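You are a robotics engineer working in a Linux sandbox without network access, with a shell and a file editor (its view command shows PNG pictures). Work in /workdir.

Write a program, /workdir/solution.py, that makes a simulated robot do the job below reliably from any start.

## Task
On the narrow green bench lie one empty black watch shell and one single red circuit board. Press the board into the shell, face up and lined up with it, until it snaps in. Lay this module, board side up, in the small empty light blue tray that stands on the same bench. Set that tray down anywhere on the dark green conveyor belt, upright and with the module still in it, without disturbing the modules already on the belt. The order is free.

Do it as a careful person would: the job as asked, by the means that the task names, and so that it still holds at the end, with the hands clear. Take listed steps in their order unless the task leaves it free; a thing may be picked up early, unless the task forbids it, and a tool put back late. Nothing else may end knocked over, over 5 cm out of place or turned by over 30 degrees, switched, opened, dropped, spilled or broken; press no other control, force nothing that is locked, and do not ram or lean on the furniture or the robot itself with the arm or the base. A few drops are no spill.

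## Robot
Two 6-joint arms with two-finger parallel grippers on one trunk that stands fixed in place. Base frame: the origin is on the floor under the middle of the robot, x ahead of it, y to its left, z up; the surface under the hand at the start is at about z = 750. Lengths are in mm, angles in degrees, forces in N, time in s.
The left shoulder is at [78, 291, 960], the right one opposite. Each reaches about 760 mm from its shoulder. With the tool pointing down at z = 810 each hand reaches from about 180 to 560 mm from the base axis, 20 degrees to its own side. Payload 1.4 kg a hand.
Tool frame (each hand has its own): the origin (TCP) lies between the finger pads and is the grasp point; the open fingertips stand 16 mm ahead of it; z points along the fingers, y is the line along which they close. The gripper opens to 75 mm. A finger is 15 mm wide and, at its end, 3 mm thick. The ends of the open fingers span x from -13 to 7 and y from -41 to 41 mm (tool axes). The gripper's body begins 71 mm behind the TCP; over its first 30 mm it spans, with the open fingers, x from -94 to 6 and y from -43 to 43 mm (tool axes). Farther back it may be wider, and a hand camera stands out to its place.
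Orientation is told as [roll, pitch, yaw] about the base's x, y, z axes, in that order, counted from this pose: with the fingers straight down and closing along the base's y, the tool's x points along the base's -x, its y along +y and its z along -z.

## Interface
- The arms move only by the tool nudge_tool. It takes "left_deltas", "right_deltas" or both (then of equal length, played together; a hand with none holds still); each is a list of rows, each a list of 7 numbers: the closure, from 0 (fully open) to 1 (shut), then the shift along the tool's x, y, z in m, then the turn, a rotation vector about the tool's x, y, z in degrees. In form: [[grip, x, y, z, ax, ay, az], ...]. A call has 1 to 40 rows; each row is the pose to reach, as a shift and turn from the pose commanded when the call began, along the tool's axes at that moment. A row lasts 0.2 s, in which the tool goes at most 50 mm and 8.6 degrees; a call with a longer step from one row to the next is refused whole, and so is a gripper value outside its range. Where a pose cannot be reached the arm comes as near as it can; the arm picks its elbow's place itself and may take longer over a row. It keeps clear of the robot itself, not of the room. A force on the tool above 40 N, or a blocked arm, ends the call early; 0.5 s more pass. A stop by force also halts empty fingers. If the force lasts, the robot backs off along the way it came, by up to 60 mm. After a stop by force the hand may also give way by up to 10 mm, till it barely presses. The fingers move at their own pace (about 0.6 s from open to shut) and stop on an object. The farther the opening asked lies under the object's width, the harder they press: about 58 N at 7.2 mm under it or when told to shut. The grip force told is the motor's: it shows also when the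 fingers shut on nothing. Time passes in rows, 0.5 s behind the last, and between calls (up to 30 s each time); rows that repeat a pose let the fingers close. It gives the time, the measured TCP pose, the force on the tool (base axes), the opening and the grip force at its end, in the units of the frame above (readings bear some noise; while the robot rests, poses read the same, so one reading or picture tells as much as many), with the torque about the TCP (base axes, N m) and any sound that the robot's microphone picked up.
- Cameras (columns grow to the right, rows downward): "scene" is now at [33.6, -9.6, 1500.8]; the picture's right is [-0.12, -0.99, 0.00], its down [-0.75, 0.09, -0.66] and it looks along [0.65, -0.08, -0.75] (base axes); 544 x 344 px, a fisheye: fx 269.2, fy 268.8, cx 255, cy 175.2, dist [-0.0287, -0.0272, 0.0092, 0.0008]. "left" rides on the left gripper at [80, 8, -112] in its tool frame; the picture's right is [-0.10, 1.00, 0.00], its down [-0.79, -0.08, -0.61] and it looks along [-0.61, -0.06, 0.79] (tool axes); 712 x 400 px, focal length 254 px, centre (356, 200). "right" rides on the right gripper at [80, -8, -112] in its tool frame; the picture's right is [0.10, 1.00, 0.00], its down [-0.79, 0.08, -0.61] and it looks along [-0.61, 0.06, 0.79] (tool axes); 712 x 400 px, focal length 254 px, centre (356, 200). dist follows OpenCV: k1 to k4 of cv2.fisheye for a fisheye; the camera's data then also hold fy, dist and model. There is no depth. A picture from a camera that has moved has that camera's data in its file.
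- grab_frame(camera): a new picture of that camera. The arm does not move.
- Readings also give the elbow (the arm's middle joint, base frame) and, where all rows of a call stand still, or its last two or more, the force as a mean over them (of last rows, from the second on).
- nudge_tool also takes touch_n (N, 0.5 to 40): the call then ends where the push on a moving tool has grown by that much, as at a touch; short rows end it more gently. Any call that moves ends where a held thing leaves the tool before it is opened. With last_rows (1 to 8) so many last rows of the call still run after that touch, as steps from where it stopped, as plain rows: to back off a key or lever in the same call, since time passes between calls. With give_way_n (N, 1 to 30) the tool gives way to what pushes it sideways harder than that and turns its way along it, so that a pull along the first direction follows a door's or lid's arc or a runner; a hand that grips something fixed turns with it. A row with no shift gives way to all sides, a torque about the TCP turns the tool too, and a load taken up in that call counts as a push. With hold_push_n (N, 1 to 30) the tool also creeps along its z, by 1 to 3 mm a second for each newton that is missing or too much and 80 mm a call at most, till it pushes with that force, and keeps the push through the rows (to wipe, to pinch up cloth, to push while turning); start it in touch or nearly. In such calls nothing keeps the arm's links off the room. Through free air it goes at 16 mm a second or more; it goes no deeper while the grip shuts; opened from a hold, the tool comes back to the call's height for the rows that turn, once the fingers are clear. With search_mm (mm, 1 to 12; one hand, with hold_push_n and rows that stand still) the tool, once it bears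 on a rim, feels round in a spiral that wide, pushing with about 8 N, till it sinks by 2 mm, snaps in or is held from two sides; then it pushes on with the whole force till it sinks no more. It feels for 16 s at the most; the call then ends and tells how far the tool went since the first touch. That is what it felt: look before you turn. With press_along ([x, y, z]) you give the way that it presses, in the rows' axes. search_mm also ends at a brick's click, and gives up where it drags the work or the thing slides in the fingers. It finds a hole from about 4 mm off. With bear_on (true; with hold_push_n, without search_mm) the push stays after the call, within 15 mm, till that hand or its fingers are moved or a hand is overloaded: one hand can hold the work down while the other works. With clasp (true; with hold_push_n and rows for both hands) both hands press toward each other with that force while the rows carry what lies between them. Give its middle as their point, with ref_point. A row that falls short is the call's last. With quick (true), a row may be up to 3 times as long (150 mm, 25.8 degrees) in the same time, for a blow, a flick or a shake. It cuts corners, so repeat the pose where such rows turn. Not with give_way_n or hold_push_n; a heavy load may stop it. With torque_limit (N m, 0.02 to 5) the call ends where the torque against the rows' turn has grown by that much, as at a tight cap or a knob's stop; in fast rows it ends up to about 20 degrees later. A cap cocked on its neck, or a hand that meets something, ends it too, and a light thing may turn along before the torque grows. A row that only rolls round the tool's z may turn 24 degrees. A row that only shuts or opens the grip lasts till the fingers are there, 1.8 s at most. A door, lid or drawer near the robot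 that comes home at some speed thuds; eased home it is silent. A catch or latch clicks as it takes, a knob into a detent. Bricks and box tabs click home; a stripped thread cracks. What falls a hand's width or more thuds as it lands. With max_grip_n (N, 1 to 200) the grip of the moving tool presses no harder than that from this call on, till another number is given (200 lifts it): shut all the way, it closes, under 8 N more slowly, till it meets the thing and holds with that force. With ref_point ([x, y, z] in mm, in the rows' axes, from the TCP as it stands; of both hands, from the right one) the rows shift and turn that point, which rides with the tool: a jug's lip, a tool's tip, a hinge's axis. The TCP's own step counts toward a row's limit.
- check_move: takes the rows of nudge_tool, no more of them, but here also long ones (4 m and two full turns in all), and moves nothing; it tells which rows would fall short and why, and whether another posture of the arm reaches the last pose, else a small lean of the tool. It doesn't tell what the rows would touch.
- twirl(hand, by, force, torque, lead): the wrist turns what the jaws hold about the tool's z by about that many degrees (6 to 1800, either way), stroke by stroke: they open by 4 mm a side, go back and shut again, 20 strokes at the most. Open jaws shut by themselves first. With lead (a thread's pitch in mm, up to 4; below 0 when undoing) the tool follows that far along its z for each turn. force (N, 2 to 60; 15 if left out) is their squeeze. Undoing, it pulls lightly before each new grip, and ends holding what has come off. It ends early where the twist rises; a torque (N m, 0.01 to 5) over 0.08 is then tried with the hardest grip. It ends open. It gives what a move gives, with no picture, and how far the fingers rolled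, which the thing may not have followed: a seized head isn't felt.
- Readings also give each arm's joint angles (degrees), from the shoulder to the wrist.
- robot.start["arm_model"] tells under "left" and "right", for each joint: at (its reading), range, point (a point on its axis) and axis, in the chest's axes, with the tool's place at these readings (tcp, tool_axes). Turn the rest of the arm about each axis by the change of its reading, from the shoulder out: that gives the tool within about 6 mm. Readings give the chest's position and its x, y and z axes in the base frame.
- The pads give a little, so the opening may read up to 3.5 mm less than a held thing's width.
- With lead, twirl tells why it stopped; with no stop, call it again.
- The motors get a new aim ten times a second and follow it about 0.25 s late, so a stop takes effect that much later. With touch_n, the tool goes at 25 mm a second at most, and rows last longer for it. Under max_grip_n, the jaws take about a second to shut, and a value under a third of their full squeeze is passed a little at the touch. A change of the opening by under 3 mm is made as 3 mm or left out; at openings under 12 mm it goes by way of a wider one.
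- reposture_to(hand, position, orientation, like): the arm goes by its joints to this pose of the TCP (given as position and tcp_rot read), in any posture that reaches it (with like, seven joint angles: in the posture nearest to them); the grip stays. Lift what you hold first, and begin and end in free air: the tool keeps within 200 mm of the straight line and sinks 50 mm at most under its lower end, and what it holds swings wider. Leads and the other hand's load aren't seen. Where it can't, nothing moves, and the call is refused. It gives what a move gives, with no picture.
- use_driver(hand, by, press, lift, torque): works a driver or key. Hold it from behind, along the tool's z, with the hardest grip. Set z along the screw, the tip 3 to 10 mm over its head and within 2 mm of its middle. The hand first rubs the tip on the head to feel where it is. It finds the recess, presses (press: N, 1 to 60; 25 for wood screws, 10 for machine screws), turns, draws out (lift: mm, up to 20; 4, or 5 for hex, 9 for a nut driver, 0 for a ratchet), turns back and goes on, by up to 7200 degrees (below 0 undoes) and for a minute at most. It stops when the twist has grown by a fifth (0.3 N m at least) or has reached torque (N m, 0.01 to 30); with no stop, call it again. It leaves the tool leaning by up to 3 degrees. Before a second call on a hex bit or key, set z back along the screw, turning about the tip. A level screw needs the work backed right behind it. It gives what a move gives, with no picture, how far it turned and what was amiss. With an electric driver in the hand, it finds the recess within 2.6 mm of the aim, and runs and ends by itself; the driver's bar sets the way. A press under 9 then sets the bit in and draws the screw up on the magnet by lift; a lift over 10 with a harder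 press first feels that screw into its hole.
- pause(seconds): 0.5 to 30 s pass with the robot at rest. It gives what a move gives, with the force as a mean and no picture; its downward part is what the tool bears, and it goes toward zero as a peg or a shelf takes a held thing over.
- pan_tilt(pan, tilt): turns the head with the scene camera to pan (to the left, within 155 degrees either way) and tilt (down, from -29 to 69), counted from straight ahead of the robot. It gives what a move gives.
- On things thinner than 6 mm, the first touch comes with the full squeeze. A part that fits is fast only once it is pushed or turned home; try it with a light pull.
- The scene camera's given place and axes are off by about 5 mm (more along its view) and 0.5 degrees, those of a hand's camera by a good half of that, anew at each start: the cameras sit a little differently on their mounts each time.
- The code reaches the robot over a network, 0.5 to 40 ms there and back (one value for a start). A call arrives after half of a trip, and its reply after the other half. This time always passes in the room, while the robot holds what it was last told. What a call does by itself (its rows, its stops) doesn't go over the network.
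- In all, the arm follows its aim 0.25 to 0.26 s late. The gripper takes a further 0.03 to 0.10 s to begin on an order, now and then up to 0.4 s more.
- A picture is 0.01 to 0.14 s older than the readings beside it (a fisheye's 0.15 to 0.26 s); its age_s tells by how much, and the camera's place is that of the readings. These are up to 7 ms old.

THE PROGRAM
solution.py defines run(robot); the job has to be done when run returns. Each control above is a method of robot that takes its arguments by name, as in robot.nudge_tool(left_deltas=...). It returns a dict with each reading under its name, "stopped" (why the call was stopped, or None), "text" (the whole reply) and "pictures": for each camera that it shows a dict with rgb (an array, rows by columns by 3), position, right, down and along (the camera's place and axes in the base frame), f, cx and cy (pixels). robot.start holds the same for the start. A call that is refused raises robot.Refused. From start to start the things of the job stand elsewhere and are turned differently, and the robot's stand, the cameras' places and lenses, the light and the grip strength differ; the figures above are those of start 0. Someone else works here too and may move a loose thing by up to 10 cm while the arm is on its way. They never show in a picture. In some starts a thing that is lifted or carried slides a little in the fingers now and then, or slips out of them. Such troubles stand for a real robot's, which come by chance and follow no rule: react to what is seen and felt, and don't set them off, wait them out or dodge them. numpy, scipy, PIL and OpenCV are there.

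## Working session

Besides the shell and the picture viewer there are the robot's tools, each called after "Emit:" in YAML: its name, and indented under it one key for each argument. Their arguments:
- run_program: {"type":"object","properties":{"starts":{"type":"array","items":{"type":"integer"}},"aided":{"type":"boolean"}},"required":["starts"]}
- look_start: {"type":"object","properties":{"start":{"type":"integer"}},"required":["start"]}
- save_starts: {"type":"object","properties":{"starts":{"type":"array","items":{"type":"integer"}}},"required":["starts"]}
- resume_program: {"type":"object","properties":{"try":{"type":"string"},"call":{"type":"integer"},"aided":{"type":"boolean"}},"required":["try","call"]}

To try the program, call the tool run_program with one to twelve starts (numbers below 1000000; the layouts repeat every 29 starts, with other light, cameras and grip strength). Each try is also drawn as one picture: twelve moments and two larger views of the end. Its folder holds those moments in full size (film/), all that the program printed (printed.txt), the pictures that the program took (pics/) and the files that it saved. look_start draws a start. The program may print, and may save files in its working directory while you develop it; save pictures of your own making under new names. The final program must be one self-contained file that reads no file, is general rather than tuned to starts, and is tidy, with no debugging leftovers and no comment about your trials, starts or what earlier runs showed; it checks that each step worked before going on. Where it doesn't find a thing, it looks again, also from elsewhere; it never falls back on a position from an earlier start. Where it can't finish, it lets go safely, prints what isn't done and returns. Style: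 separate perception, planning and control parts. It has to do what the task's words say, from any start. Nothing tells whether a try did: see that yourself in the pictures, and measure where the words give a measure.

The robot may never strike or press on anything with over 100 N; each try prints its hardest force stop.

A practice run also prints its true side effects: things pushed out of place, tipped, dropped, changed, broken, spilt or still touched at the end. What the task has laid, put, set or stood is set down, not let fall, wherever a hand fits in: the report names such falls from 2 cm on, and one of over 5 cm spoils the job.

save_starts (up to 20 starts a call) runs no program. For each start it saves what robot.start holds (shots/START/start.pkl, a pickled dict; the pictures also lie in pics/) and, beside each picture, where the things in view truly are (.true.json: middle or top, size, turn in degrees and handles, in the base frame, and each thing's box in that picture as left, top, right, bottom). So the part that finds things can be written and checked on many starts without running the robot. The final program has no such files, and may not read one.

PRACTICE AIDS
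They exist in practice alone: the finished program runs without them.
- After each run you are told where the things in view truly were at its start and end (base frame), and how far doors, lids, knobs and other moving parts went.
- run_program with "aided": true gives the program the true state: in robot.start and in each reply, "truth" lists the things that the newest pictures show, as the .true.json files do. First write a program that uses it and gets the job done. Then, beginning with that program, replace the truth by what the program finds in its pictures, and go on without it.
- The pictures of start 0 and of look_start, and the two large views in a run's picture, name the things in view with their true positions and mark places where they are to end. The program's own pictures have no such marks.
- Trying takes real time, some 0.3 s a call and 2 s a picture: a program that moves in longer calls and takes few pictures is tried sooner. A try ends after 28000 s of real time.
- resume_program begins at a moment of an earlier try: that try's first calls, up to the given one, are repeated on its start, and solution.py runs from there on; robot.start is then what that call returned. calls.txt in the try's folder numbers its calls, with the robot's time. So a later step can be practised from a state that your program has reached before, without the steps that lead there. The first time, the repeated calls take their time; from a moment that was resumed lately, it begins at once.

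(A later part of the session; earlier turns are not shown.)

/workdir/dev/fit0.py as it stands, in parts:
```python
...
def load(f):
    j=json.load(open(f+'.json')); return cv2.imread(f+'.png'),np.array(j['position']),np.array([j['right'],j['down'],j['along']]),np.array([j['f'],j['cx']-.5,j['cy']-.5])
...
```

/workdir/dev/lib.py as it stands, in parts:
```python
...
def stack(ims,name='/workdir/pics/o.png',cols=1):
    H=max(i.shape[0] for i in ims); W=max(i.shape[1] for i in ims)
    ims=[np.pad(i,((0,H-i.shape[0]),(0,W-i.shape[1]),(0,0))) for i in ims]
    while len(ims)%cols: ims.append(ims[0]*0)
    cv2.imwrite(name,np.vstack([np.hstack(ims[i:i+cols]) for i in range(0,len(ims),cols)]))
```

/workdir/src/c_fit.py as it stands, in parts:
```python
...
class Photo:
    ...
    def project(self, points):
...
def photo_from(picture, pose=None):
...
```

```bash
cd /workdir; cat src/a_common.py src/b_shapes.py src/c_fit.py
```

```text
"""Press a circuit board into a watch shell, lay the module in the tray, set the tray on the belt.

Lengths are in mm, angles in degrees and poses are 4 x 4 matrices.
"""
from dataclasses import dataclass, field

import cv2
import numpy as np
from scipy.spatial.transform import Rotation
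from scipy.special import ndtr

BENCH_Z = 750.0
TIP_Z = 16.0
FULL_GAP = 75.0
HANDS = ("right", "left")


class Trouble(Exception):
    """A step did not work out."""


# --------------------------------------------------------------------------------------
# Geometry
# --------------------------------------------------------------------------------------

def shift(x=0.0, y=0.0, z=0.0):
    pose = np.eye(4)
    pose[:3, 3] = x, y, z
    return pose


def turn(x=0.0, y=0.0, z=0.0):
    """A turn about the fixed x, y and z axes, in that order."""
    pose = np.eye(4)
    pose[:3, :3] = Rotation.from_euler("xyz", [x, y, z], degrees=True).as_matrix()
    return pose


def from_twist(twist):
    """The pose for a shift and a rotation vector."""
    pose = shift(*twist[:3])
    pose[:3, :3] = Rotation.from_rotvec(twist[3:], degrees=True).as_matrix()
    return pose


def to_twist(pose):
    return np.r_[pose[:3, 3], Rotation.from_matrix(pose[:3, :3]).as_rotvec(degrees=True)]


def inv(pose):
    return np.linalg.inv(pose)


def apply(pose, points):
    return np.asarray(points, float) @ pose[:3, :3].T + pose[:3, 3]


def yaw_of(pose):
    return float(np.degrees(np.arctan2(pose[1, 0], pose[0, 0])))


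def tilt_of(pose):
    return float(np.degrees(np.arccos(np.clip(pose[2, 2], -1, 1))))


def wrap(angle, period=360.0):
    return (angle + period / 2) % period - period / 2


def norm(vector):
    return float(np.linalg.norm(vector))


def rectangle(x, y, length, width):
    return np.array([[-1, -1], [1, -1], [1, 1], [-1, 1]]) * [length / 2, width / 2] + [x, y]


def disc(x, y, radius, corners=10):
    angle = np.arange(corners) * 2 * np.pi / corners
    return np.c_[np.cos(angle), np.sin(angle)] * radius + [x, y]


def rounded(length, width, radius):
    arcs = []
    for quarter, side in enumerate([(1, 1), (-1, 1), (-1, -1), (1, -1)]):
        angle = (np.linspace(0, 1, 4) + quarter) * np.pi / 2
        middle = np.array(side) * [length / 2 - radius, width / 2 - radius]
        arcs.append(np.c_[np.cos(angle), np.sin(angle)] * radius + middle)
    return np.vstack(arcs)


def at(outline, *heights):
    """The points of a flat outline at one or more heights."""
    return np.vstack([np.c_[outline, np.full(len(outline), z)] for z in heights])


DOWN = turn(y=180)


# --------------------------------------------------------------------------------------
# Perception: the shapes of the things
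# --------------------------------------------------------------------------------------
# A shape is a list of convex layers (material, points, role), painted first to last.
# Layers with the role "inside" show only through the layer with the role "window".

SHELL_SIZE = np.array([38.6, 32.8, 8.5])
PCB_SIZE = np.array([32.0, 26.0])
PCB_SEAT_Z = 4.5
CELL = shift(32.0, 1.55, 1.07) @ turn(-1.8, 7.0, 8.25)
CELL_SIZE = np.array([19.2, 16.7, 3.75])
MOTOR = shift(-6.3, 22.7, 4.85) @ turn(x=23.5)


def shell_shape():
    """Origin under the middle; x points away from the orange patch."""
    top, opening = rounded(37.3, 31.3, 6.3), rounded(34.7, 28.8, 4.5)
    body = np.vstack([at(rounded(38.1, 31.6, 6.3), 0), at(rounded(38.9, 33.0, 6.3), 6.2), at(top, 8.5)])
    layers = [("wall", body, ""), ("rim", at(top, 8.5), ""), ("inner", at(opening, 8.5), "window"),
              ("floor", at(opening, 1.5), "inside"),
              ("display", at(rectangle(0, 0, 27.6, 21.55), 2.7), "inside"),
              ("patch", at(rectangle(-8.77, 0, 7.8, 12.15), 2.8), "inside")]
    layers += [(f"glue{j}", at(rectangle(0, 13.05 * j, 24.4, 1.8), 4.0), "inside") for j in (-1, 1)]
    layers += [(f"stud{i}{j}", at(disc(16.5 * i, 13.45 * j, 0.9), 8.83), "")
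               for i in (-1, 1) for j in (-1, 1)]
    return layers


def board_shape(role=""):
    """Origin on the middle of the red face; x points to the battery cell."""
    outline = np.array([[-16, -13.05], [16, -13.05], [16, 13.05], [-10.95, 13.05], [-16, 8.0]])
    pads = rectangle(-2.04, -4.06, 15.5, 3.76)
    parts = [("pcb", at(outline, -0.8, 0)), ("pink", at(rectangle(10.9, 6.8, 8.5, 3.85), 0)),
             ("print", at(rectangle(5.54, -1.68, 6.6, 2.2), 0))]
    for x, y in ((-13.24, -10.24), (12.26, 10.38), (-13.17, 10.12)):
        parts += [("ring", at(disc(x, y, 1.46), 0)), ("hole", at(disc(x, y, 0.6, 6), 0))]
    parts += [("chip", at(rectangle(-1.8, 1.58, 5.0, 5.0), 0, 0.5)),
              ("chip", at(rectangle(7.73, -6.73, 2.55, 2.55), 0, 0.6)),
              ("plug", at(rectangle(-12.64, -0.97, 2.74, 11.35), 0, 1.67)),
              ("plug", at(rectangle(-1.64, -9.89, 7.3, 2.6), 0, 1.53)),
              ("chip", at(pads, 0, 1.45)), ("pads", at(pads, 1.45)),
              ("can", at(rectangle(4.18, 7.23, 3.07, 3.07), 0, 1.0)),
              ("can", at(rectangle(11.18, 5.17, 3.6, 4.36), 0, 2.2)),
              ("blob", at(disc(12.83, -0.22, 2.67), 1.07))]
    cell = rectangle(0, 0, *CELL_SIZE[:2])
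    return [(material, points, role) for material, points in parts] + [
        ("cell side", apply(CELL, at(cell, -CELL_SIZE[2], 0)), ""),
        ("cell", apply(CELL, at(cell, 0)), ""),
        ("tape", apply(CELL, at(rectangle(-6.98, 0, 5.24, CELL_SIZE[1]), 0)), ""),
        ("motor side", apply(MOTOR, at(disc(0, 0, 4.34, 12), -2.7, 0)), ""),
        ("motor", apply(MOTOR, at(disc(0, 0, 3.94, 12), 0)), "")]


def finger_section(gap, side, levels):
    """Corners of a piece of finger; a level is (tool z, far x, thickness)."""
    return np.array([[x, side * (gap / 2 + y), z]
                     for z, far, thick in levels for x in (7.0, far) for y in (0.5, 0.5 + thick)])


FINGER_LEVELS = [(TIP_Z, -4.5, 2.15), (-10.0, -28.0, 6.75), (-60.0, -94.0, 24.0)]


def fingertip_shape(gap):
    return [(f"finger{side}", finger_section(gap, side, FINGER_LEVELS[:2]), "") for side in (-1, 1)]


SHELL, BOARD, SEATED_BOARD = shell_shape(), board_shape(), board_shape("inside")


# --------------------------------------------------------------------------------------
# Perception: pictures, and fitting shapes to them
# --------------------------------------------------------------------------------------

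@dataclass
class Photo:
    """A picture, the pose of its camera and the pixels that the robot does not hide."""
    rgb: np.ndarray
    pose: np.ndarray
    focal: np.ndarray
    centre: np.ndarray
    dist: np.ndarray = None
    free: np.ndarray = None

    def project(self, points):
        local = apply(inv(self.pose), points)
        radius = np.hypot(local[..., 0], local[..., 1])[..., None] + 1e-9
        if self.dist is None:
            return local[..., :2] / np.maximum(local[..., 2:], 1.0) * self.focal + self.centre
        angle = np.arctan2(radius, local[..., 2:])
        angle = angle * (1 + sum(k * angle ** (2 * i + 2) for i, k in enumerate(self.dist)))
        return local[..., :2] / radius * angle * self.focal + self.centre


@dataclass
class Body:
    """A shape, its supposed pose and how far that may be off along and about its own axes."""
    shape: list
    pose: np.ndarray
    doubt: tuple = (20, 20, 20, 4, 4, 20)


@dataclass
class Match:
    """Fitted poses, the mean misfit of the pixels, and the colour and seen area of each material."""
    poses: list
    misfit: float
    colour: dict = field(default_factory=dict)
    area: dict = field(default_factory=dict)

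    @property
    def pose(self):
        return self.poses[0]


def coverage(corners, size, blur):
    """How much of each pixel the blurred convex hull of the corners covers: (slices, shares)."""
    hull = corners[cv2.convexHull(corners.astype(np.float32), returnPoints=False)[:, 0]]
    low = np.maximum(np.floor(hull.min(0) - 3 * blur).astype(int), 0)
    high = np.minimum(np.ceil(hull.max(0) + 3 * blur).astype(int) + 1, size[::-1])
    if (high <= low).any() or len(hull) < 3:
        return (slice(0, 0), slice(0, 0)), np.zeros((0, 0))
    edges = np.roll(hull, -1, 0) - hull
    inward = np.c_[-edges[:, 1], edges[:, 0]] / (np.linalg.norm(edges, axis=1)[:, None] + 1e-9)
    across = inward[:, :1] * (np.arange(low[0], high[0]) - hull[:, :1])
    along = inward[:, 1:] * (np.arange(low[1], high[1]) - hull[:, 1:])
    depth = (across[:, None, :] + along[:, :, None]).min(0)
    return (slice(low[1], high[1]), slice(low[0], high[0])), ndtr(depth / blur)


class ShapeFit:
    """Moves bodies until their painted image matches a photo.

    Each material takes the even colour that fits best, so the light does not matter.
    """
    LENS_BLUR = 0.73
    OUTLIER = 40.0
    PIXEL_NOISE = 40.0
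    PROBES = np.array([0.03, 0.03, 0.03, 0.1, 0.1, 0.1])
    WIDE, NARROW = (4, 4, 3, 2, 2, 1, 1, 0, 0, 0), (2, 1, 1, 0, 0, 0)

    def __init__(self, photo, bodies):
        self.photo, self.bodies = photo, bodies
        self.materials = sorted({layer[0] for body in bodies for layer in body.shape})

    def run(self, softening=WIDE):
        """One Gauss-Newton step for each softening, the blur in pixels that widens its reach."""
        poses = [body.pose for body in self.bodies]
        stiffness = 1 / np.concatenate([body.doubt for body in self.bodies]).astype(float) ** 2
        for soft in softening:
            if not self._compare(poses, soft):
                return Match(poses, np.inf)
            slopes = self._slopes(poses) / (self.PIXEL_NOISE * (1 + soft))
            errors = self.errors / (self.PIXEL_NOISE * (1 + soft))
            strayed = np.concatenate([to_twist(inv(b.pose) @ p) for b, p in zip(self.bodies, poses)])
            step = np.linalg.solve(slopes.T @ slopes + np.diag(stiffness),
                                   slopes.T @ errors - stiffness * strayed)
            poses = [pose @ from_twist(part) for pose, part in zip(poses, step.reshape(-1, 6))]
        if not self._compare(poses, 0):
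            return Match(poses, np.inf)
        return Match(poses, self.misfit, dict(zip(self.materials, self.colours)),
                     dict(zip(self.materials, self.basis.sum(0))))

    def _layers(self, body, pose):
        counts = np.cumsum([len(points) for _, points, _ in body.shape])[:-1]
        pixels = self.photo.project(apply(pose, np.vstack([points for _, points, _ in body.shape])))
        return [(material, role) + coverage(corners - self.corner, self.size, self.LENS_BLUR)
                for (material, _, role), corners in zip(body.shape, np.split(pixels, counts))]

    def _paint(self, layers_of_bodies):
        """One image of shares for each material, then some for a smooth background."""
        layers = [layer for group in layers_of_bodies for layer in group]
        shares = np.zeros((len(self.materials),) + self.size)
        rest, window = np.ones(self.size), np.zeros(self.size)
        for _, role, box, share in layers:
            if role == "window":
                window[box] = share
        for material, role, box, share in reversed(layers):
            share = (np.minimum(share, window[box]) if role == "inside" else share) * rest[box]
            shares[self.materials.index(material)][box] += share
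            rest[box] -= share
        return np.moveaxis(np.concatenate([shares, rest * self.ramps]), 0, -1)

    def _sample(self, image):
        """The pixels in use, softened among themselves."""
        if not self.soft:
            return image[self.used]
        masked = np.dstack([image * self.used[..., None], self.used]).astype(np.float32)
        masked = cv2.GaussianBlur(masked, (0, 0), self.soft)[self.used].astype(float)
        return masked[:, :-1] / masked[:, -1:]

    def _compare(self, poses, soft):
        """Paint the bodies, choose the colours and weigh the pixels. False if too little is seen."""
        points = np.vstack([apply(pose, layer[1]) for body, pose in zip(self.bodies, poses)
                            for layer in body.shape])
        pixels, margin = self.photo.project(points), 4 + 2 * soft
        low = np.maximum(np.floor(pixels.min(0) - margin), 0).astype(int)
        high = np.minimum(np.ceil(pixels.max(0) + margin), self.photo.rgb.shape[1::-1]).astype(int)
        if (high - low < 8).any():
            return False
        box = slice(low[1], high[1]), slice(low[0], high[0])
        self.corner, self.size, self.soft = low, (high[1] - low[1], high[0] - low[0]), soft
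        y, x = np.mgrid[-1:1:self.size[0] * 1j, -1:1:self.size[1] * 1j]
        self.ramps = np.array([np.ones(self.size), x, y, x * y, x * x, y * y])
        self.layers = [self._layers(body, pose) for body, pose in zip(self.bodies, poses)]
        self.painted = self._paint(self.layers)
        covered = (self.painted[..., len(self.materials)] < 0.7).astype(np.uint8)
        self.used = (cv2.dilate(covered, np.ones((2 * margin - 1,) * 2)) > 0) & self.photo.free[box]
        if self.used.sum() < 60:
            return False
        self.basis, image = self._sample(self.painted), self._sample(self.photo.rgb[box].astype(float))
        weights = np.ones(len(image))
        for _ in range(3):
            weighted = self.basis.T * weights
            self.solver = np.linalg.solve(weighted @ self.basis + 1e-2 * np.eye(len(weighted)), weighted)
            self.colours = self.solver @ image
            errors = image - self.basis @ self.colours
            excess = (errors ** 2).sum(1) / self.OUTLIER ** 2
            weights = 1 / (1 + excess)
        self.roots = np.sqrt(weights)[:, None]
        self.errors, self.misfit = (errors * self.roots).ravel(), float(np.log1p(excess).mean())
        return True

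    def _slopes(self, poses):
        columns, colours = [], np.clip(self.colours, -60, 300)
        for index, (body, pose) in enumerate(zip(self.bodies, poses)):
            for probe in np.diag(self.PROBES):
                layers = list(self.layers)
                layers[index] = self._layers(body, pose @ from_twist(probe))
                change = self._sample((self._paint(layers) - self.painted) @ colours / probe.sum())
                columns.append(((change - self.basis @ (self.solver @ change)) * self.roots).ravel())
        return np.array(columns).T


def nominal_mount(hand):
    """The pose of a hand's camera in its tool frame, as designed."""
    side = 1 if hand == "right" else -1
    axes = [[0.0975 * side, 0.9952, 0], [-0.7869, 0.0771 * side, -0.6122], [-0.6093, 0.0597 * side, 0.7907]]
    mount = shift(80, -7.85 * side, -112)
    mount[:3, :3] = Rotation.from_matrix(np.array(axes).T).as_matrix()
    return mount


def photo_from(picture, pose=None):
    if pose is None:
        pose = shift(*picture["position"])
        pose[:3, :3] = np.array([picture["right"], picture["down"], picture["along"]]).T
    focal = np.array([picture["f"], picture.get("fy", picture["f"])])
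    centre = np.array([picture["cx"], picture["cy"]]) - 0.5
    rgb = np.asarray(picture["rgb"])
    return Photo(rgb, pose, focal, centre, picture.get("dist"), np.ones(rgb.shape[:2], bool))


def fill_hull(photo, points, margin=0):
    """The mask of the pixels that show the convex hull of the points."""
    mask = np.zeros(photo.free.shape, np.uint8)
    pixels = np.clip(photo.project(points), -3000, 3000)
    cv2.fillConvexPoly(mask, cv2.convexHull(np.round(pixels * 8).astype(np.int32)), 1, shift=3)
    return cv2.dilate(mask, np.ones((2 * margin + 1,) * 2)) > 0


def hand_photo(picture, tool, mount, gap):
    """A hand camera's picture, with the gripper masked out."""
    photo = photo_from(picture, tool @ mount)
    for side in (-1, 1):
        for levels in (FINGER_LEVELS[:2], FINGER_LEVELS[1:]):
            photo.free &= ~fill_hull(photo, apply(tool, finger_section(gap, side, levels)), 1)
    photo.free &= ~fill_hull(photo, apply(tool, at(rectangle(-43, 0, 102, 124), -52, -100)), 2)
    return photo


def fit_mount(shots, mount):
    """Correct a camera's place by where it sees its own fingertips; shots are (picture, gap)."""
    rays = []
    for picture, gap in shots:
        for layer in fingertip_shape(gap):
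            photo, tip = photo_from(picture, mount), layer[1][0]
            column, row = np.round(photo.project(tip)).astype(int)
            photo.free[:] = False
            photo.free[row - 14:row + 24, column - 20:column + 20] = True
            match = ShapeFit(photo, [Body([layer], np.eye(4), (3, 3, 0.01, 0.01, 0.01, 0.01))]).run()
            if match.misfit < 0.25:
                ray = apply(match.pose, tip) - mount[:3, 3]
                rays.append((tip, np.eye(3) - np.outer(ray, ray) / (ray @ ray)))
    if len(rays) < 2:
        return None
    leash = np.eye(3) * (0.1 / 2.5) ** 2
    place = np.linalg.solve(sum(across for _, across in rays) + leash,
                            sum(across @ tip for tip, across in rays) + leash @ mount[:3, 3])
    return shift(*(place - mount[:3, 3])) @ mount
```

```bash
cd /workdir; cat src/f_chain.py src/k_arm.py; cat dev/lib.py dev/xlib.py
```

```text
# --------------------------------------------------------------------------------------
# Planning: kinematics
# --------------------------------------------------------------------------------------

class Chain:
    """Closed-form kinematics of one arm.

    The joints are: the turn of the arm's plane, the shoulder, the elbow, the wrist's pitch,
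    its sway out of the plane and the tool's roll. A pitch is counted forward from straight up.
    """

    def __init__(self, model, chest):
        foot, shoulder, _, elbow, wrist, sway, _ = np.array(model["point"]) + chest
        tool = shift(*(np.array(model["tcp"]) + chest))
        tool[:3, :3] = np.array(model["tool_axes"]).T
        axis = np.array(model["axis"][5])
        hub = sway + axis * ((wrist - sway) @ axis)
        self.foot = np.r_[foot[:2], shoulder[2]]
        self.offset = norm((shoulder - foot)[:2])
        self.upper, self.fore, self.neck = norm(elbow - shoulder), norm(wrist - elbow), norm(hub - wrist)
        self.hub = apply(inv(tool), hub)
        bend = np.degrees(np.arccos((elbow - shoulder) @ (wrist - elbow) / self.upper / self.fore))
        crank = model["at"][3] - bend
        self.limits = np.array([(-90, 90), model["range"][1], np.array(model["range"][3]) - crank,
                                np.array(model["range"][4]) + crank, (-88, 88), model["range"][6]])

    def forward(self, joints):
        base, shoulder, elbow, wrist, sway, roll = joints
        return (shift(*self.foot) @ turn(z=base) @ shift(self.offset) @ turn(y=shoulder)
                @ shift(z=self.upper) @ turn(y=elbow) @ shift(z=self.fore) @ turn(y=wrist)
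                @ shift(z=self.neck) @ turn(x=-sway) @ turn(z=roll) @ shift(*-self.hub))

    def solve(self, poses):
        """The joint angles for one or many tool poses. Too far a pose gives a straight elbow."""
        x, z = poses[..., :3, 0], poses[..., :3, 2]
        hub = poses[..., :3, :3] @ self.hub + poses[..., :3, 3] - self.foot
        base = np.arctan2(hub[..., 1], hub[..., 0])
        out = np.stack([np.cos(base), np.sin(base), 0 * base], -1)
        pitch = np.arctan2((z * out).sum(-1), z[..., 2]) % (2 * np.pi)
        sway = np.arcsin(np.clip(np.cross(out, z)[..., 2], -1, 1))
        pivot = out * np.cos(pitch)[..., None] - np.multiply.outer(np.sin(pitch), [0, 0, 1])
        roll = np.arctan2((np.cross(pivot, x) * z).sum(-1), (pivot * x).sum(-1))
        ahead = (hub * out).sum(-1) - self.offset - self.neck * np.sin(pitch)
        above = hub[..., 2] - self.neck * np.cos(pitch)
        cosine = (ahead ** 2 + above ** 2 - self.upper ** 2 - self.fore ** 2) / (2 * self.upper * self.fore)
        elbow = np.arccos(np.clip(cosine, -1, 1))
        shoulder = np.arctan2(ahead, above) - np.arctan2(self.fore * np.sin(elbow),
                                                         self.upper + self.fore * np.cos(elbow))
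        return np.degrees(np.stack([base, shoulder, elbow, pitch - shoulder - elbow, sway, roll], -1))

    def links(self, joints):
        """The places of shoulder, elbow, wrist and hub, and the axis of the sway."""
        angles = np.radians(joints)
        base, pitches = angles[..., :1], np.cumsum(angles[..., 1:4], -1)
        out = np.concatenate([np.cos(base), np.sin(base), 0 * base], -1)

        def heading(pitch):
            return out * np.sin(pitch)[..., None] + np.multiply.outer(np.cos(pitch), [0, 0, 1])

        places = [self.foot + self.offset * out]
        for index, length in enumerate((self.upper, self.fore, self.neck)):
            places.append(places[-1] + length * heading(pitches[..., index]))
        return places + [heading(pitches[..., 2] - np.pi / 2)]

    def slack(self, joints):
        """How many degrees the joint that is nearest to a limit has left."""
        return np.minimum(joints - self.limits[:, 0], self.limits[:, 1] - joints).min(-1)

    def line(self, start, goal, step):
        """Poses along a straight line, turned by way of the joints, so that none passes a limit."""
        first, last = self.solve(start), self.solve(goal)
        change = last - first
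        sweep = abs(change[0] - change[5]) + abs(change[1:4].sum()) + abs(change[4])
        count = int(np.ceil(max(norm(goal[:3, 3] - start[:3, 3]) / step, sweep / min(6.0, step), 1)))
        poses = []
        for share in np.arange(1, count) / count:
            poses.append(self.forward(first + share * change))
            poses[-1][:3, 3] = start[:3, 3] + share * (goal[:3, 3] - start[:3, 3])
        return poses + [goal]


# --------------------------------------------------------------------------------------
# Control: one arm
# --------------------------------------------------------------------------------------

class Arm:
    """Moves one arm. Its joints trail their command by friction, so the command leads by as much."""
    MOST_ROWS = 20

    def __init__(self, robot, hand):
        self.robot, self.hand, self.reading = robot, hand, robot.start
        self.chain = Chain(robot.start["arm_model"][hand], np.array(robot.start["chest position"]))
        self.mount = nominal_mount(hand)
        self.lag = np.array([0.2, 0.55, 0.3, 0.3, 0.28, 0.2])
        self.closure = 1 - min(self.gap, FULL_GAP) / FULL_GAP
        self.command, self.in_step = self.pose, False

    @property
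    def pose(self):
        return shift(*self._read("position")) @ turn(*self._read("tcp_rot")) @ DOWN

    @property
    def gap(self):
        return self._read("finger_gap")

    @property
    def force(self):
        return np.array(self._read("force"))

    def _read(self, name):
        return self.reading[f"{self.hand}_{name}"]

    def picture(self):
        return self.robot.grab_frame(camera=self.hand)["pictures"][self.hand]

    def photo(self):
        return hand_photo(self.picture(), self.pose, self.mount, self.gap)

    def get_in_step(self):
        """Give an absolute command, so that it is known exactly. Only in free air."""
        if not self.in_step:
            self.command = self.pose
            self.reading = self.robot.reposture_to(hand=self.hand, position=self._read("position"),
                                                   orientation=self._read("tcp_rot"))
            self.in_step = True

    def send(self, commands, **options):
        """Play commanded poses, one to a row."""
        for first in range(0, len(commands), self.MOST_ROWS):
            batch = commands[first:first + self.MOST_ROWS]
            twists = [to_twist(inv(self.command) @ pose) * ([0.001] * 3 + [1] * 3) for pose in batch]
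            rows = [[float(self.closure)] + twist.tolist() for twist in twists]
            self.reading = self.robot.nudge_tool(**{f"{self.hand}_deltas": rows}, **options)
            self.command = batch[-1]
            if self.reading["stopped"] or "out of reach" in self.reading["text"]:
                self.command, self.in_step = self.pose, False
                raise Trouble(self.reading["stopped"] or f"the {self.hand} arm fell short")

    def follow(self, poses):
        """Pass through poses, leading each joint in the way that it has to go."""
        joints = start = self.chain.solve(self.pose)
        lead, commands = self.chain.solve(self.command) - joints, []
        for wanted in self.chain.solve(np.array(poses)):
            way, share = np.sign(wanted - joints), np.clip(np.abs(wanted - joints) / 0.12, 0, 1)
            lead += share * (way * np.clip(way * lead, self.lag, 2.5 * self.lag) - lead)
            commands.append(self.chain.forward(wanted + lead))
            joints = wanted
        self.send(commands)
        return joints - start

    def move(self, goal, step=35.0):
        """Go along a straight line, by so many mm in a row."""
        self.follow(self.chain.line(self.pose, goal, step))

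    def settle(self, goal, tolerance=0.7, tries=4):
        """Go to a pose and correct what is left."""
        for _ in range(tries):
            self.move(goal, 12.0)
            error = to_twist(inv(goal) @ self.pose)
            if norm(error[:3]) < tolerance and norm(error[3:]) < 1.0:
                break

    def creep(self, down, held, goal):
        """Sink a little, steering a held frame toward a goal with the wrist alone.

        No heavy joint has to turn back for this, so none sticks or jumps.
        """
        joints, now = self.chain.solve(self.pose), self.pose @ held
        sideways = [0, 1, 5]
        slopes = [to_twist(inv(now) @ self.chain.forward(joints + probe) @ held)[sideways]
                  for probe in np.eye(6)[3:]]
        steer = np.linalg.solve(np.array(slopes).T, to_twist(inv(now) @ goal)[sideways])
        first = self.chain.solve(self.command)
        last = self.chain.solve(shift(*-down * goal[:3, 2]) @ self.command)
        last[3:] += np.clip(steer * [0.7, 0.8, 0.8], -0.8, 0.8)
        self.send([self.chain.forward(first + share * (last - first)) for share in (1 / 3, 2 / 3, 1)])

    def grip(self, gap, force=200):
        self.closure = float(np.clip(1 - gap / FULL_GAP, 0, 1))
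        self.send([self.command], max_grip_n=force)
import sys,glob,pickle,time
sys.path.insert(0,'/workdir')
for f in sorted(glob.glob('/workdir/src/[a-y]_*.py')): exec(compile(open(f).read(),f,'exec'))
np.set_printoptions(precision=2,suppress=True,linewidth=200)
def rpose(r,h): return shift(*r[h+'_position'])@turn(*r[h+'_tcp_rot'])@DOWN
def desc(T): return f'{T[:3,3]} tilt {T[:2,2]*57.3} yaw {yaw_of(T):.1f}'
def render(photo,bodies,poses,sc=4):
    f=ShapeFit(photo,bodies); f._compare(poses,0)
    (x,y),(h,w)=f.corner,f.size
    im=photo.rgb[y:y+h,x:x+w].astype(float); mod=np.zeros((h,w,3)); mod[f.used]=f.basis@f.colours
    err=np.where(f.used.reshape(h,w,1),128+2*(im-mod),128)
    o=np.clip(np.hstack([im,mod,err]),0,255).astype('u1')[...,::-1]
    return cv2.resize(o,None,fx=sc,fy=sc,interpolation=cv2.INTER_NEAREST)
def stack(ims,name='/workdir/pics/o.png',cols=1):
    H=max(i.shape[0] for i in ims); W=max(i.shape[1] for i in ims)
    ims=[np.pad(i,((0,H-i.shape[0]),(0,W-i.shape[1]),(0,0))) for i in ims]
    while len(ims)%cols: ims.append(ims[0]*0)
    cv2.imwrite(name,np.vstack([np.hstack(ims[i:i+cols]) for i in range(0,len(ims),cols)]))
import pickle
np.set_printoptions(precision=2,suppress=True,linewidth=200)
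BN='wet-glued red circuit board'; SN='wet-glued watch module'; TN='small light blue tray'
LOG=[]
def dump(): pickle.dump(LOG,open('log.pkl','wb'))
def thing(r,name):
    for t in r['truth']:
        if t['name']==name and 'centre' in t: return t
class Spy:
    def __init__(s,robot): s.robot=robot; s.start=s.last=robot.start; s.seen={}; s.note(s.start); s.n=0; s.tag=''
    def note(s,r):
        for t in r.get('truth',[]):
            if 'centre' in t: s.seen[t['name']]=t
    def __getattr__(s,name):
        def f(**kw):
            r=getattr(s.robot,name)(**kw); s.n+=1
            if name=='grab_frame':
                s.note(r); LOG.append((s.tag,s.n,dict(r),{k:v for k,v in s.last.items() if k!='pictures'}))
            else:
                if name!='check_move': s.last=r
                extra=[l for l in r['text'].split('\n') if not l.startswith(('t:','left_','right_','chest','head','stops so','right joints allow','left joints allow'))]
                if extra: print('   !!',s.n,name,extra)
            return r
        return f
    def tr(s): return [(n[-6:],t['centre'],t['yaw'],t['tilt']) for n in (BN,SN) for t in [s.seen.get(n)] if t]
    def board(s):
        t=s.seen[BN]; return shift(*t['centre'][:2],753.3)@turn(z=t['yaw'])@shift(-13.2,-7.3)@turn(0.5,-2.2)
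    def shell(s):
        t=s.seen[SN]; return shift(*t['centre'][:2],750)@turn(z=t['yaw'])
def recentre(photo,pose,kind):
    r,g,b=[photo.rgb[...,i].astype(float) for i in range(3)]
    anchor=apply(pose,[0,0,0] if kind=='b' else [-8.8,0,2.8]); uv=photo.project(anchor)
    m=((r>1.5*g)&(r>70)&(r>b)&(b>0.6*g)) if kind=='b' else ((r>1.15*g)&(g>1.3*b)&(r>70))
    m=cv2.morphologyEx(m.astype('u1'),cv2.MORPH_CLOSE,np.ones((7,7) if kind=='b' else (1,1)))
    n,lab,st,ce=cv2.connectedComponentsWithStats(m)
    c=[i for i in range(1,n) if np.hypot(*(ce[i]-uv))<45]
    i=max(c,key=lambda i:st[i,4]); ys,xs=np.nonzero(lab==i)
    M=cv2.moments(cv2.convexHull(np.c_[xs,ys])); m=np.array([M['m10'],M['m01']])/M['m00']
    d=photo.pose[:3,:3]@np.r_[(m-photo.centre)/photo.focal,1]; c=photo.pose[:3,3]
    return shift(*(c+d*(anchor[2]-c[2])/d[2]-anchor))@pose
def desc(T): return f'{T[:3,3]} tilt {T[:2,2]*57.3} yaw {yaw_of(T):.1f}'
def calib(A):
    shots=[(A.picture(),A.gap)]
    for g in (50,28): A.grip(g); shots.append((A.picture(),A.gap))
    m=fit_mount(shots,A.mount); print('mount',m[:3,3]-A.mount[:3,3]); A.mount=m
def run(robot):
    try: job(Spy(robot))
    finally: dump()
```

```bash
cd /workdir; cat dev/e5.py dev/e6.py dev/t5.py dev/crop.py tab.py
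```

```text
REST=turn(0.5,-2.2)
def masked(ph,B):
    for _,pts,_ in BOARD: ph.free&=~fill_hull(ph,apply(B,pts),1)
    ph.free&=~fill_hull(ph,apply(B,at(rectangle(-6,16,8,12),2)),1)
    ph.free&=~fill_hull(ph,apply(B,at(rectangle(19,1,10,10),1)),1)
    return ph
def job(robot):
    A=Arm(robot,'right'); L=Arm(robot,'left'); L.get_in_step(); L.move(shift(180,480,950)@turn(z=30)@DOWN); A.get_in_step()
    B=robot.board()
    G=inv(REST)@shift(32,1.55,-3.3)@turn(z=8.25)@shift(1.25,0,TIP_Z)@DOWN
    def grasp(B,h): return B@inv(REST)@shift(z=h)@REST@G
    A.move(shift(340,B[1,3],850)@DOWN); A.move(grasp(B,40)); calib(A)
    robot.tag='b'; ph=A.photo(); B=recentre(ph,robot.board(),'b')
    for h in (14,2.5):
        m=ShapeFit(ph,[Body(BOARD,B,(5,5,5,2,2,5))]).run(); B=m.pose; print('board',desc(B),round(m.misfit,2),'tool err',to_twist(inv(G)@inv(B)@A.pose),A.force,robot.tr())
        A.move(grasp(B,h),3); print('  h',h,'err',to_twist(inv(grasp(B,h))@A.pose)); ph=A.photo()
    A.grip(0,20); H=inv(A.pose)@B
    A.move(shift(z=20)@A.pose,8)
    robot.tag='lift'; ph=A.photo(); m=ShapeFit(ph,[Body(BOARD,A.pose@H,(3,3,2,2,2,2))]).run(); B=m.pose; print('board',desc(B),m.misfit,'tool err',to_twist(inv(G)@inv(B)@A.pose),robot.tr())
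    H=inv(A.pose)@B
    S=robot.shell(); A.move(S@shift(34,0,36)@inv(H))
    robot.tag='s'; ph=A.photo(); S=robot.shell(); A.move(S@shift(34,0,35)@inv(H)); ph=A.photo(); S=recentre(ph,S,'s')
    def look(doubt,soft=ShapeFit.NARROW):
        nonlocal S,H,B
        ph=A.photo(); B=ShapeFit(ph,[Body(BOARD,A.pose@H,(1,1,1,1,1,1))]).run((1,0,0)).pose; H=inv(A.pose)@B
        m=ShapeFit(masked(ph,B),[Body(SHELL,S,doubt)]).run(soft); S=m.pose; rel=to_twist(inv(S)@B)
        print('   rel',rel,round(m.misfit,2),'S',desc(S),A.force,robot.tr()); return rel
    look((8,8,8,3,3,8),ShapeFit.WIDE); TIGHT=(2,2,1,.3,.3,1)
    for off in ((1.2,0),(-1.2,0),(0,1.2),(0,-1.2),(.6,0),(-.6,0),(0,0)):
        print('try',off)
        A.move(S@shift(*off,34)@inv(H),10); look(TIGHT,ShapeFit.WIDE); A.move(S@shift(*off,21)@inv(H),3); rel=look(TIGHT,ShapeFit.WIDE)
        for k in range(7):
            A.creep(2,H,S@shift(*off)); rel=look(TIGHT)
        if off!=(0,0): A.move(shift(z=8)@A.pose,2)
    for k in range(4):
        A.creep(2,H,S@shift(*off)); rel=look(TIGHT)
    def both(tag):
        nonlocal S,B
        robot.tag=tag; ph=A.photo(); m=ShapeFit(ph,[Body(SHELL,S,(2,2,1,.3,.3,1)),Body(SEATED_BOARD,B,(2,2,3,3,3,3))]).run(); S,B=m.poses; print(tag,'rel',to_twist(inv(S)@B),round(m.misfit,2),robot.tr())
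    B=A.pose@H; both('in')
    A.grip(28); both('rel')
    A.move(shift(z=22)@A.pose,8); both('up'); A.grip(0,200)
    P=lambda h:S@shift(1.25,0,h+TIP_Z)@DOWN
    A.move(P(24)); both('pre'); A.move(P(13),3); both('pre')
    for f in (5,10,15,20,25,30):
        A.send([A.command]*6,hold_push_n=f); robot.tag='push'; A.picture(); print('tip',f,to_twist(inv(P(0))@A.pose),A.force,robot.tr())
    print(A.reading['text'])
    p=A.pose
    for k in range(12):
        A.send([shift(z=8)@A.command]); print('up',k,(A.pose-p)[:3,3],A.force)
        if (A.pose-p)[2,3]>15: break
    A.command=A.pose; A.in_step=False; A.get_in_step(); A.grip(75); both('post')
    A.move(S@shift(25,0,45)@DOWN); both('post')
def job(robot):
    arms={h:Arm(robot,h) for h in HANDS}
    for h,side in (('right',-1),('left',1)):
        A=arms[h]; A.get_in_step(); A.move(shift(200,side*460,960)@turn(z=side*30)@DOWN,42)
    robot.pan_tilt(pan=0,tilt=58); robot.tag='scene'; robot.grab_frame(camera='scene')
    A=arms['right']; robot.tag='cal'; calib(A); 
    S=robot.shell(); x=min(S[0,3]+30,370)
    A.move(shift(x,-250,900)@DOWN,42);A.move(shift(x,S[1,3],850)@DOWN,42); robot.tag='look'; A.picture()
exec(open('/workdir/dev/lib.py').read())
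import json
def tray_shape(bl=160,bw=96,lip=4,r=7,fl=156,fw=92,rim=5):
    top=rounded(176,112,r); op=rounded(176-2*rim,112-2*rim,max(r-rim,1))
    return [('outer',np.vstack([at(rounded(bl,bw,3),0),at(rounded(176-2*rim+3,112-2*rim+3,3),46)]),''),('lip',at(top,48-lip,47.5),''),('inner',at(op,48),'window'),('floor',at(rectangle(0,0,fl,fw),4),'inside')]
V=[]
for s,c in ((5,'left'),(7,'right'),(10,'right'),(12,'left'),(7,'left'),(5,'right'),(12,'right'),(1,'right')):
    st=pickle.load(open(f'shots/{s}/start.pkl','rb'))
    t=[t for t in json.load(open(f'shots/{s}/pics/000_{c}.true.json'))['things'] if 'light blue' in t['name'] and 'centre' in t][0]
    ph=hand_photo(st['pictures'][c],rpose(st,c),nominal_mount(c),75)
    T=shift(*t['centre'][:2],750)@turn(z=t['yaw'])
    m=ShapeFit(ph,[Body(tray_shape(),T)]).run((8,8,6,6,4,4,2,2,1,1,0,0)); print(s,c,to_twist(inv(T)@m.pose),m.misfit); V.append([ph,m.pose])
    print('   ',{k:v.round() for k,v in m.colour.items()})
P=dict(bl=160,bw=96,lip=4,r=7,fl=156,fw=92,rim=5)
def cost(P):
    t=0
    for ph,T in V:
        f=ShapeFit(ph,[Body(tray_shape(**P),T)]); f._compare([T],0); t+=f.misfit
    return t
for it in range(4):
    for k in P:
        c={d:cost({**P,k:P[k]+d}) for d in (-4,-2,-1,0,1,2,4) if P[k]+d>0}; P[k]+=min(c,key=c.get)
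    for v in V: v[1]=ShapeFit(v[0],[Body(tray_shape(**P),v[1])]).run((2,1,0,0)).pose
    print(P,cost(P))
stack([render(ph,[Body(tray_shape(**P),T)],[T],1) for ph,T in V],cols=2)
import sys,cv2,numpy as np
# usage: crop.py cols scale size file:cx:cy ...
cols=int(sys.argv[1]); sc=float(sys.argv[2]); w,h=map(int,sys.argv[3].split('x'))
T=[]
for a in sys.argv[4:]:
    f,cx,cy=a.split(':'); im=cv2.imread(f)
    c=cv2.getRectSubPix(im,(w,h),(int(cx)-0.5*(w%2==0),int(cy)-0.5*(h%2==0)))
    c=cv2.resize(c,None,fx=sc,fy=sc,interpolation=cv2.INTER_CUBIC)
    cv2.putText(c,f.split('/')[-1][:-4],(5,15),0,0.5,(0,255,255),1); T.append(c)
while len(T)%cols: T.append(T[0]*0)
cv2.imwrite('pics/crop.png',np.vstack([np.hstack(T[i:i+cols]) for i in range(0,len(T),cols)]))
import json,pickle
for s in range(32):
    T={}
    for c in ['scene','right','left']:
        for t in json.load(open(f'shots/{s}/pics/000_{c}.true.json'))['things']:
            if 'centre' in t: T[(t['name'],tuple(t['centre']))]=t
    st=pickle.load(open(f'shots/{s}/start.pkl','rb'))
    print('==',s,st['left_position'],st['right_position'],st['head pan, tilt'],st['chest position'])
    nb=[]
    for (n,c),t in sorted(T.items()):
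        if n=='red circuit board': nb.append(c); continue
        if n.startswith('fitted'):continue
        print('   ',n,t['centre'],t['size'],t['yaw'],t['tilt'],t['foot_top_z'])
    print('    bin',nb[:2])
```

```bash
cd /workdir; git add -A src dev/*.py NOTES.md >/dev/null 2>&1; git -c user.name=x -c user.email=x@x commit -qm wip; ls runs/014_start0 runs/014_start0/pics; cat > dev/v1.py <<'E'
exec(open('/workdir/dev/lib.py').read())
ims=[]
for s in (0,1,3,7,12,13):
    L=pickle.load(open(f'runs/014_start{s}/log.pkl','rb'))
    e=[e for e in L if e[0]=='scene'][0]
    ims.append(np.asarray(e[2]['pictures']['scene']['rgb'])[...,::-1])
stack([cv2.resize(i,None,fx=1.5,fy=1.5) for i in ims],cols=2)
E
python3 dev/v1.py
```

```text
runs/014_start0:
calls.txt
film
film.png
log.pkl
pics
printed.txt
solution.py

runs/014_start0/pics:
000_left.json
000_left.png
000_right.json
000_right.png
000_scene.json
000_scene.png
007_scene.json
007_scene.png
008_right.json
008_right.png
010_right.json
010_right.png
012_right.json
012_right.pngbash: git: command not found
```

View /workdir/pics/o.png

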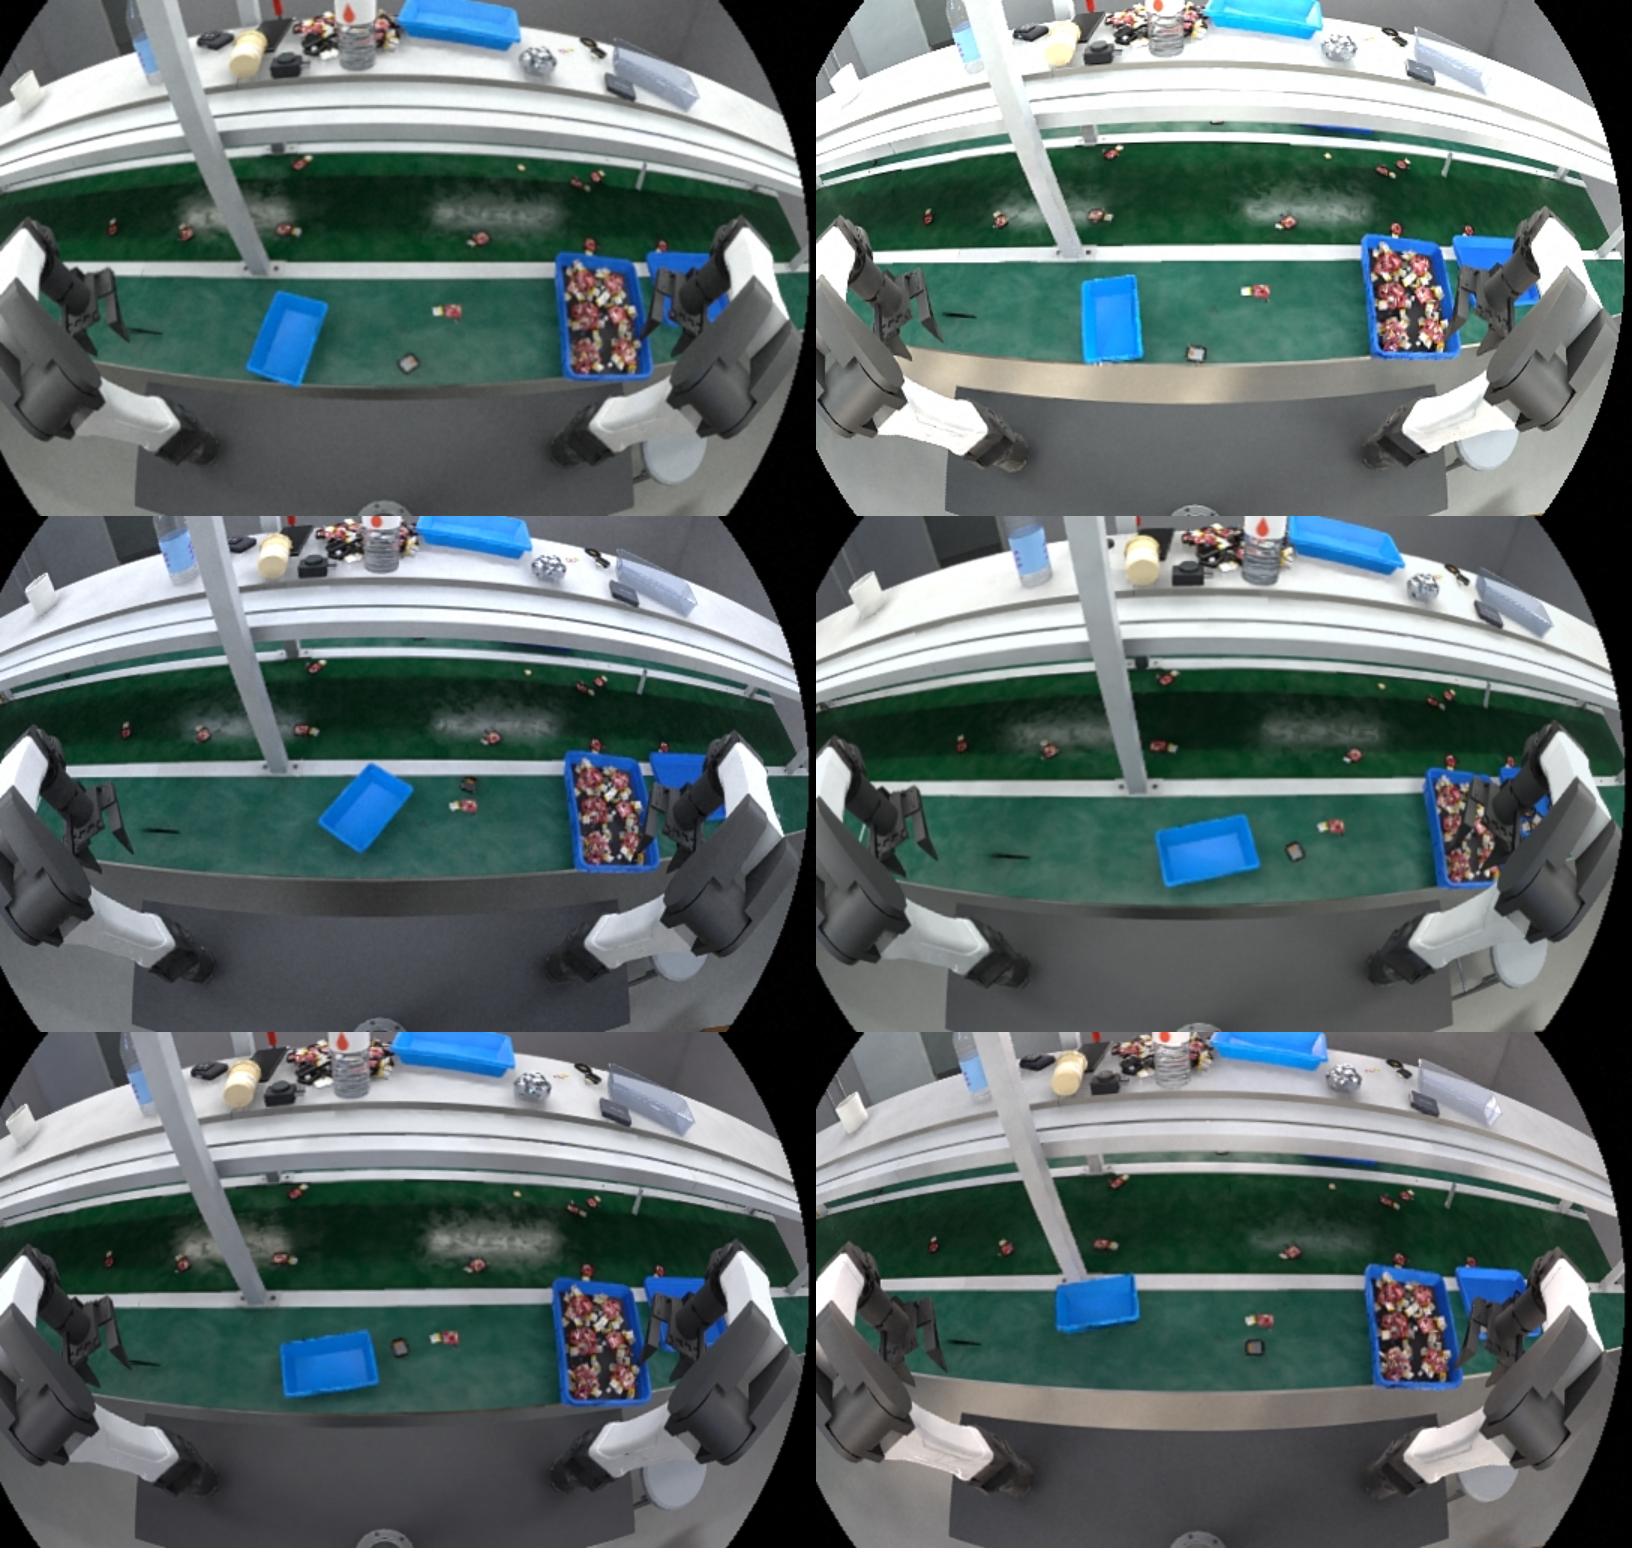

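```bash
cd /workdir; cat > dev/truth.py <<'E'
import json,pickle
def truth(s):
    T={}
    for c in ['scene','right','left']:
        for t in json.load(open(f'/workdir/shots/{s}/pics/000_{c}.true.json'))['things']:
            if 'centre' in t: T.setdefault(t['name'],{})[tuple(t['centre'])]=t
    return T
if __name__=='__main__':
  for s in range(29):
    T=truth(s); g=lambda n:list(T[n].values())[0] if n in T else None
    o=f'{s:2d}'
    for n in ('wet-glued red circuit board','wet-glued watch module','small light blue tray'):
        t=g(n); o+=f"  {n[-6:]} {t['centre'][0]:.0f},{t['centre'][1]:.0f} y{t['yaw']:.0f}" if t else '  -'
    b=[n for n in T if 'belt' in n or 'conveyor' in n]
    o+=' '+str([(n[:12],list(T[n])[0][:2]) for n in b][:1])
    print(o)
  print({n:[(t['centre'],t['size'],t['yaw']) for t in v.values()][:2] for n,v in truth(0).items()})
E
python3 dev/truth.py
cat > dev/v2.py <<'E'
exec(open('/workdir/dev/lib.py').read())
ims=[]
xs=np.arange(900,150,-1.5); ys=np.arange(620,-620,-1.5)
X,Y=np.meshgrid(xs,ys,indexing='ij')
for s in (0,1,14,18,19,22,23,27):
    L=pickle.load(open(f'runs/014_start{s}/log.pkl','rb'))
    e=[e for e in L if e[0]=='scene'][0]
    ph=photo_from(e[2]['pictures']['scene'])
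    uv=ph.project(np.dstack([X,Y,X*0+750])).astype('f4')
    ims.append(cv2.remap(ph.rgb,uv[...,0],uv[...,1],cv2.INTER_CUBIC)[...,::-1])
stack(ims,cols=2)
E
python3 dev/v2.py
```

```text
 0   board 362,-127 y90  module 258,-46 y126  e tray 294,184 y165 [('green convey', (666.0, 0.0))]
 1   board 412,-127 y90  module 283,-3 y-101  e tray 341,160 y-172 [('green convey', (716.0, 0.0))]
 2   board 412,-127 y90  module 314,-89 y-4  e tray 381,60 y-100 [('green convey', (716.0, 0.0))]
 3  -  module 471,-196 y157  e tray 400,25 y144 [('green convey', (716.0, -50.0))]
 4   board 413,-127 y90  module 363,-24 y12  e tray 359,113 y43 [('green convey', (715.0, 0.0))]
 5   board 362,-127 y90  module 303,-119 y-121  e tray 321,50 y99 [('green convey', (666.0, 0.0))]
 6   board 363,-177 y90  module 381,-60 y163  e tray 336,160 y99 [('green convey', (666.0, -50.0))]
 7   board 362,-277 y90  module 316,-192 y-156  e tray 309,-18 y102 [('green convey', (666.0, -150.0))]
 8   board 412,-127 y90  module 324,-47 y143  e tray 410,177 y-110 [('green convey', (716.0, 0.0))]
 9   board 412,-177 y90  module 404,-81 y-118  e tray 370,152 y65 [('green convey', (716.0, -50.0))]
10   board 412,-127 y90  module 329,-41 y40  e tray 377,95 y154 [('green convey', (716.0, 0.0))]
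11   board 412,-127 y90  module 364,-52 y149  e tray 397,188 y-40 [('green convey', (716.0, 0.0))]
12   board 362,-127 y90  module 349,-36 y-165  e tray 300,101 y-80 [('green convey', (666.0, 0.0))]
13   board 412,-127 y90  module 355,-113 y-92  e tray 439,213 y100 [('green convey', (716.0, 0.0))]
14  -  module 478,-65 y-14  e tray 371,214 y69 [('green convey', (715.0, 0.0))]
15   board 413,-127 y90  module 384,-34 y-65  e tray 415,105 y162 [('green convey', (715.0, 0.0))]
16   board 413,-127 y90  module 469,-11 y116  e tray 409,246 y63 [('green convey', (715.0, 0.0))]
17   board 412,-127 y90  module 296,-30 y-2  e tray 344,224 y16 [('green convey', (716.0, 0.0))]
18   board 362,-177 y90  module 307,-202 y109  e tray 297,176 y77 [('green convey', (666.0, -50.0))]
19   board 412,-77 y90  module 457,51 y-99  e tray 419,184 y98 [('green convey', (716.0, 50.0))]
20   board 362,-127 y90  module 278,-5 y-144  e tray 336,157 y104 [('green convey', (666.0, 0.0))]
21   board 412,-177 y90  module 283,-88 y-173  e tray 346,104 y-76 [('green convey', (716.0, -50.0))]
22   board 413,-77 y90  module 291,53 y108  e tray 373,301 y78 [('green convey', (715.0, 50.0))]
23   board 413,-127 y90  module 459,-64 y174  e tray 341,37 y83 [('green convey', (715.0, 0.0))]
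24  -  module 385,-45 y17  e tray 431,156 y-91 [('green convey', (715.0, 0.0))]
25   board 412,-127 y90  module 324,-103 y-73  e tray 386,74 y-154 [('green convey', (716.0, 0.0))]
26   board 413,-127 y90  module 371,-42 y22  e tray 382,251 y50 [('green convey', (715.0, 0.0))]
27   board 362,-177 y90  module 422,-107 y133  e tray 347,170 y-22 [('green convey', (666.0, -50.0))]
28   board 362,-177 y90  module 413,-73 y8  e tray 346,194 y96 [('green convey', (666.0, -50.0))]
{'wet-glued watch module': [([258.0, -46.0, 755.0], [39.0, 33.0, 9.0], 126.0)], 'small light blue tray': [([294.0, 184.0, 774.0], [176.0, 112.0, 48.0], 165.0)], 'green conveyor belt': [([666.0, 0.0, 711.0], [3600.0, 353.0, 70.0], 90.0)], 'wet-glued red circuit board': [([362.0, -127.0, 754.0], [58.0, 41.0, 10.0], 90.0)], 'red circuit board': [([274.0, -386.0, 792.0], [47.0, 41.0, 21.0], 118.0), ([243.0, -378.0, 779.0], [58.0, 41.0, 10.0], 26.0)], 'fitted red circuit board': [([569.0, 223.0, 752.0], [60.0, 41.0, 10.0], -94.0), ([551.0, -208.0, 758.0], [59.0, 41.0, 16.0], 125.0)], 'black watch module': [([578.0, 236.0, 751.0], [39.0, 33.0, 9.0], -94.0), ([553.0, -223.0, 751.0], [39.0, 33.0, 9.0], 125.0)]}
```

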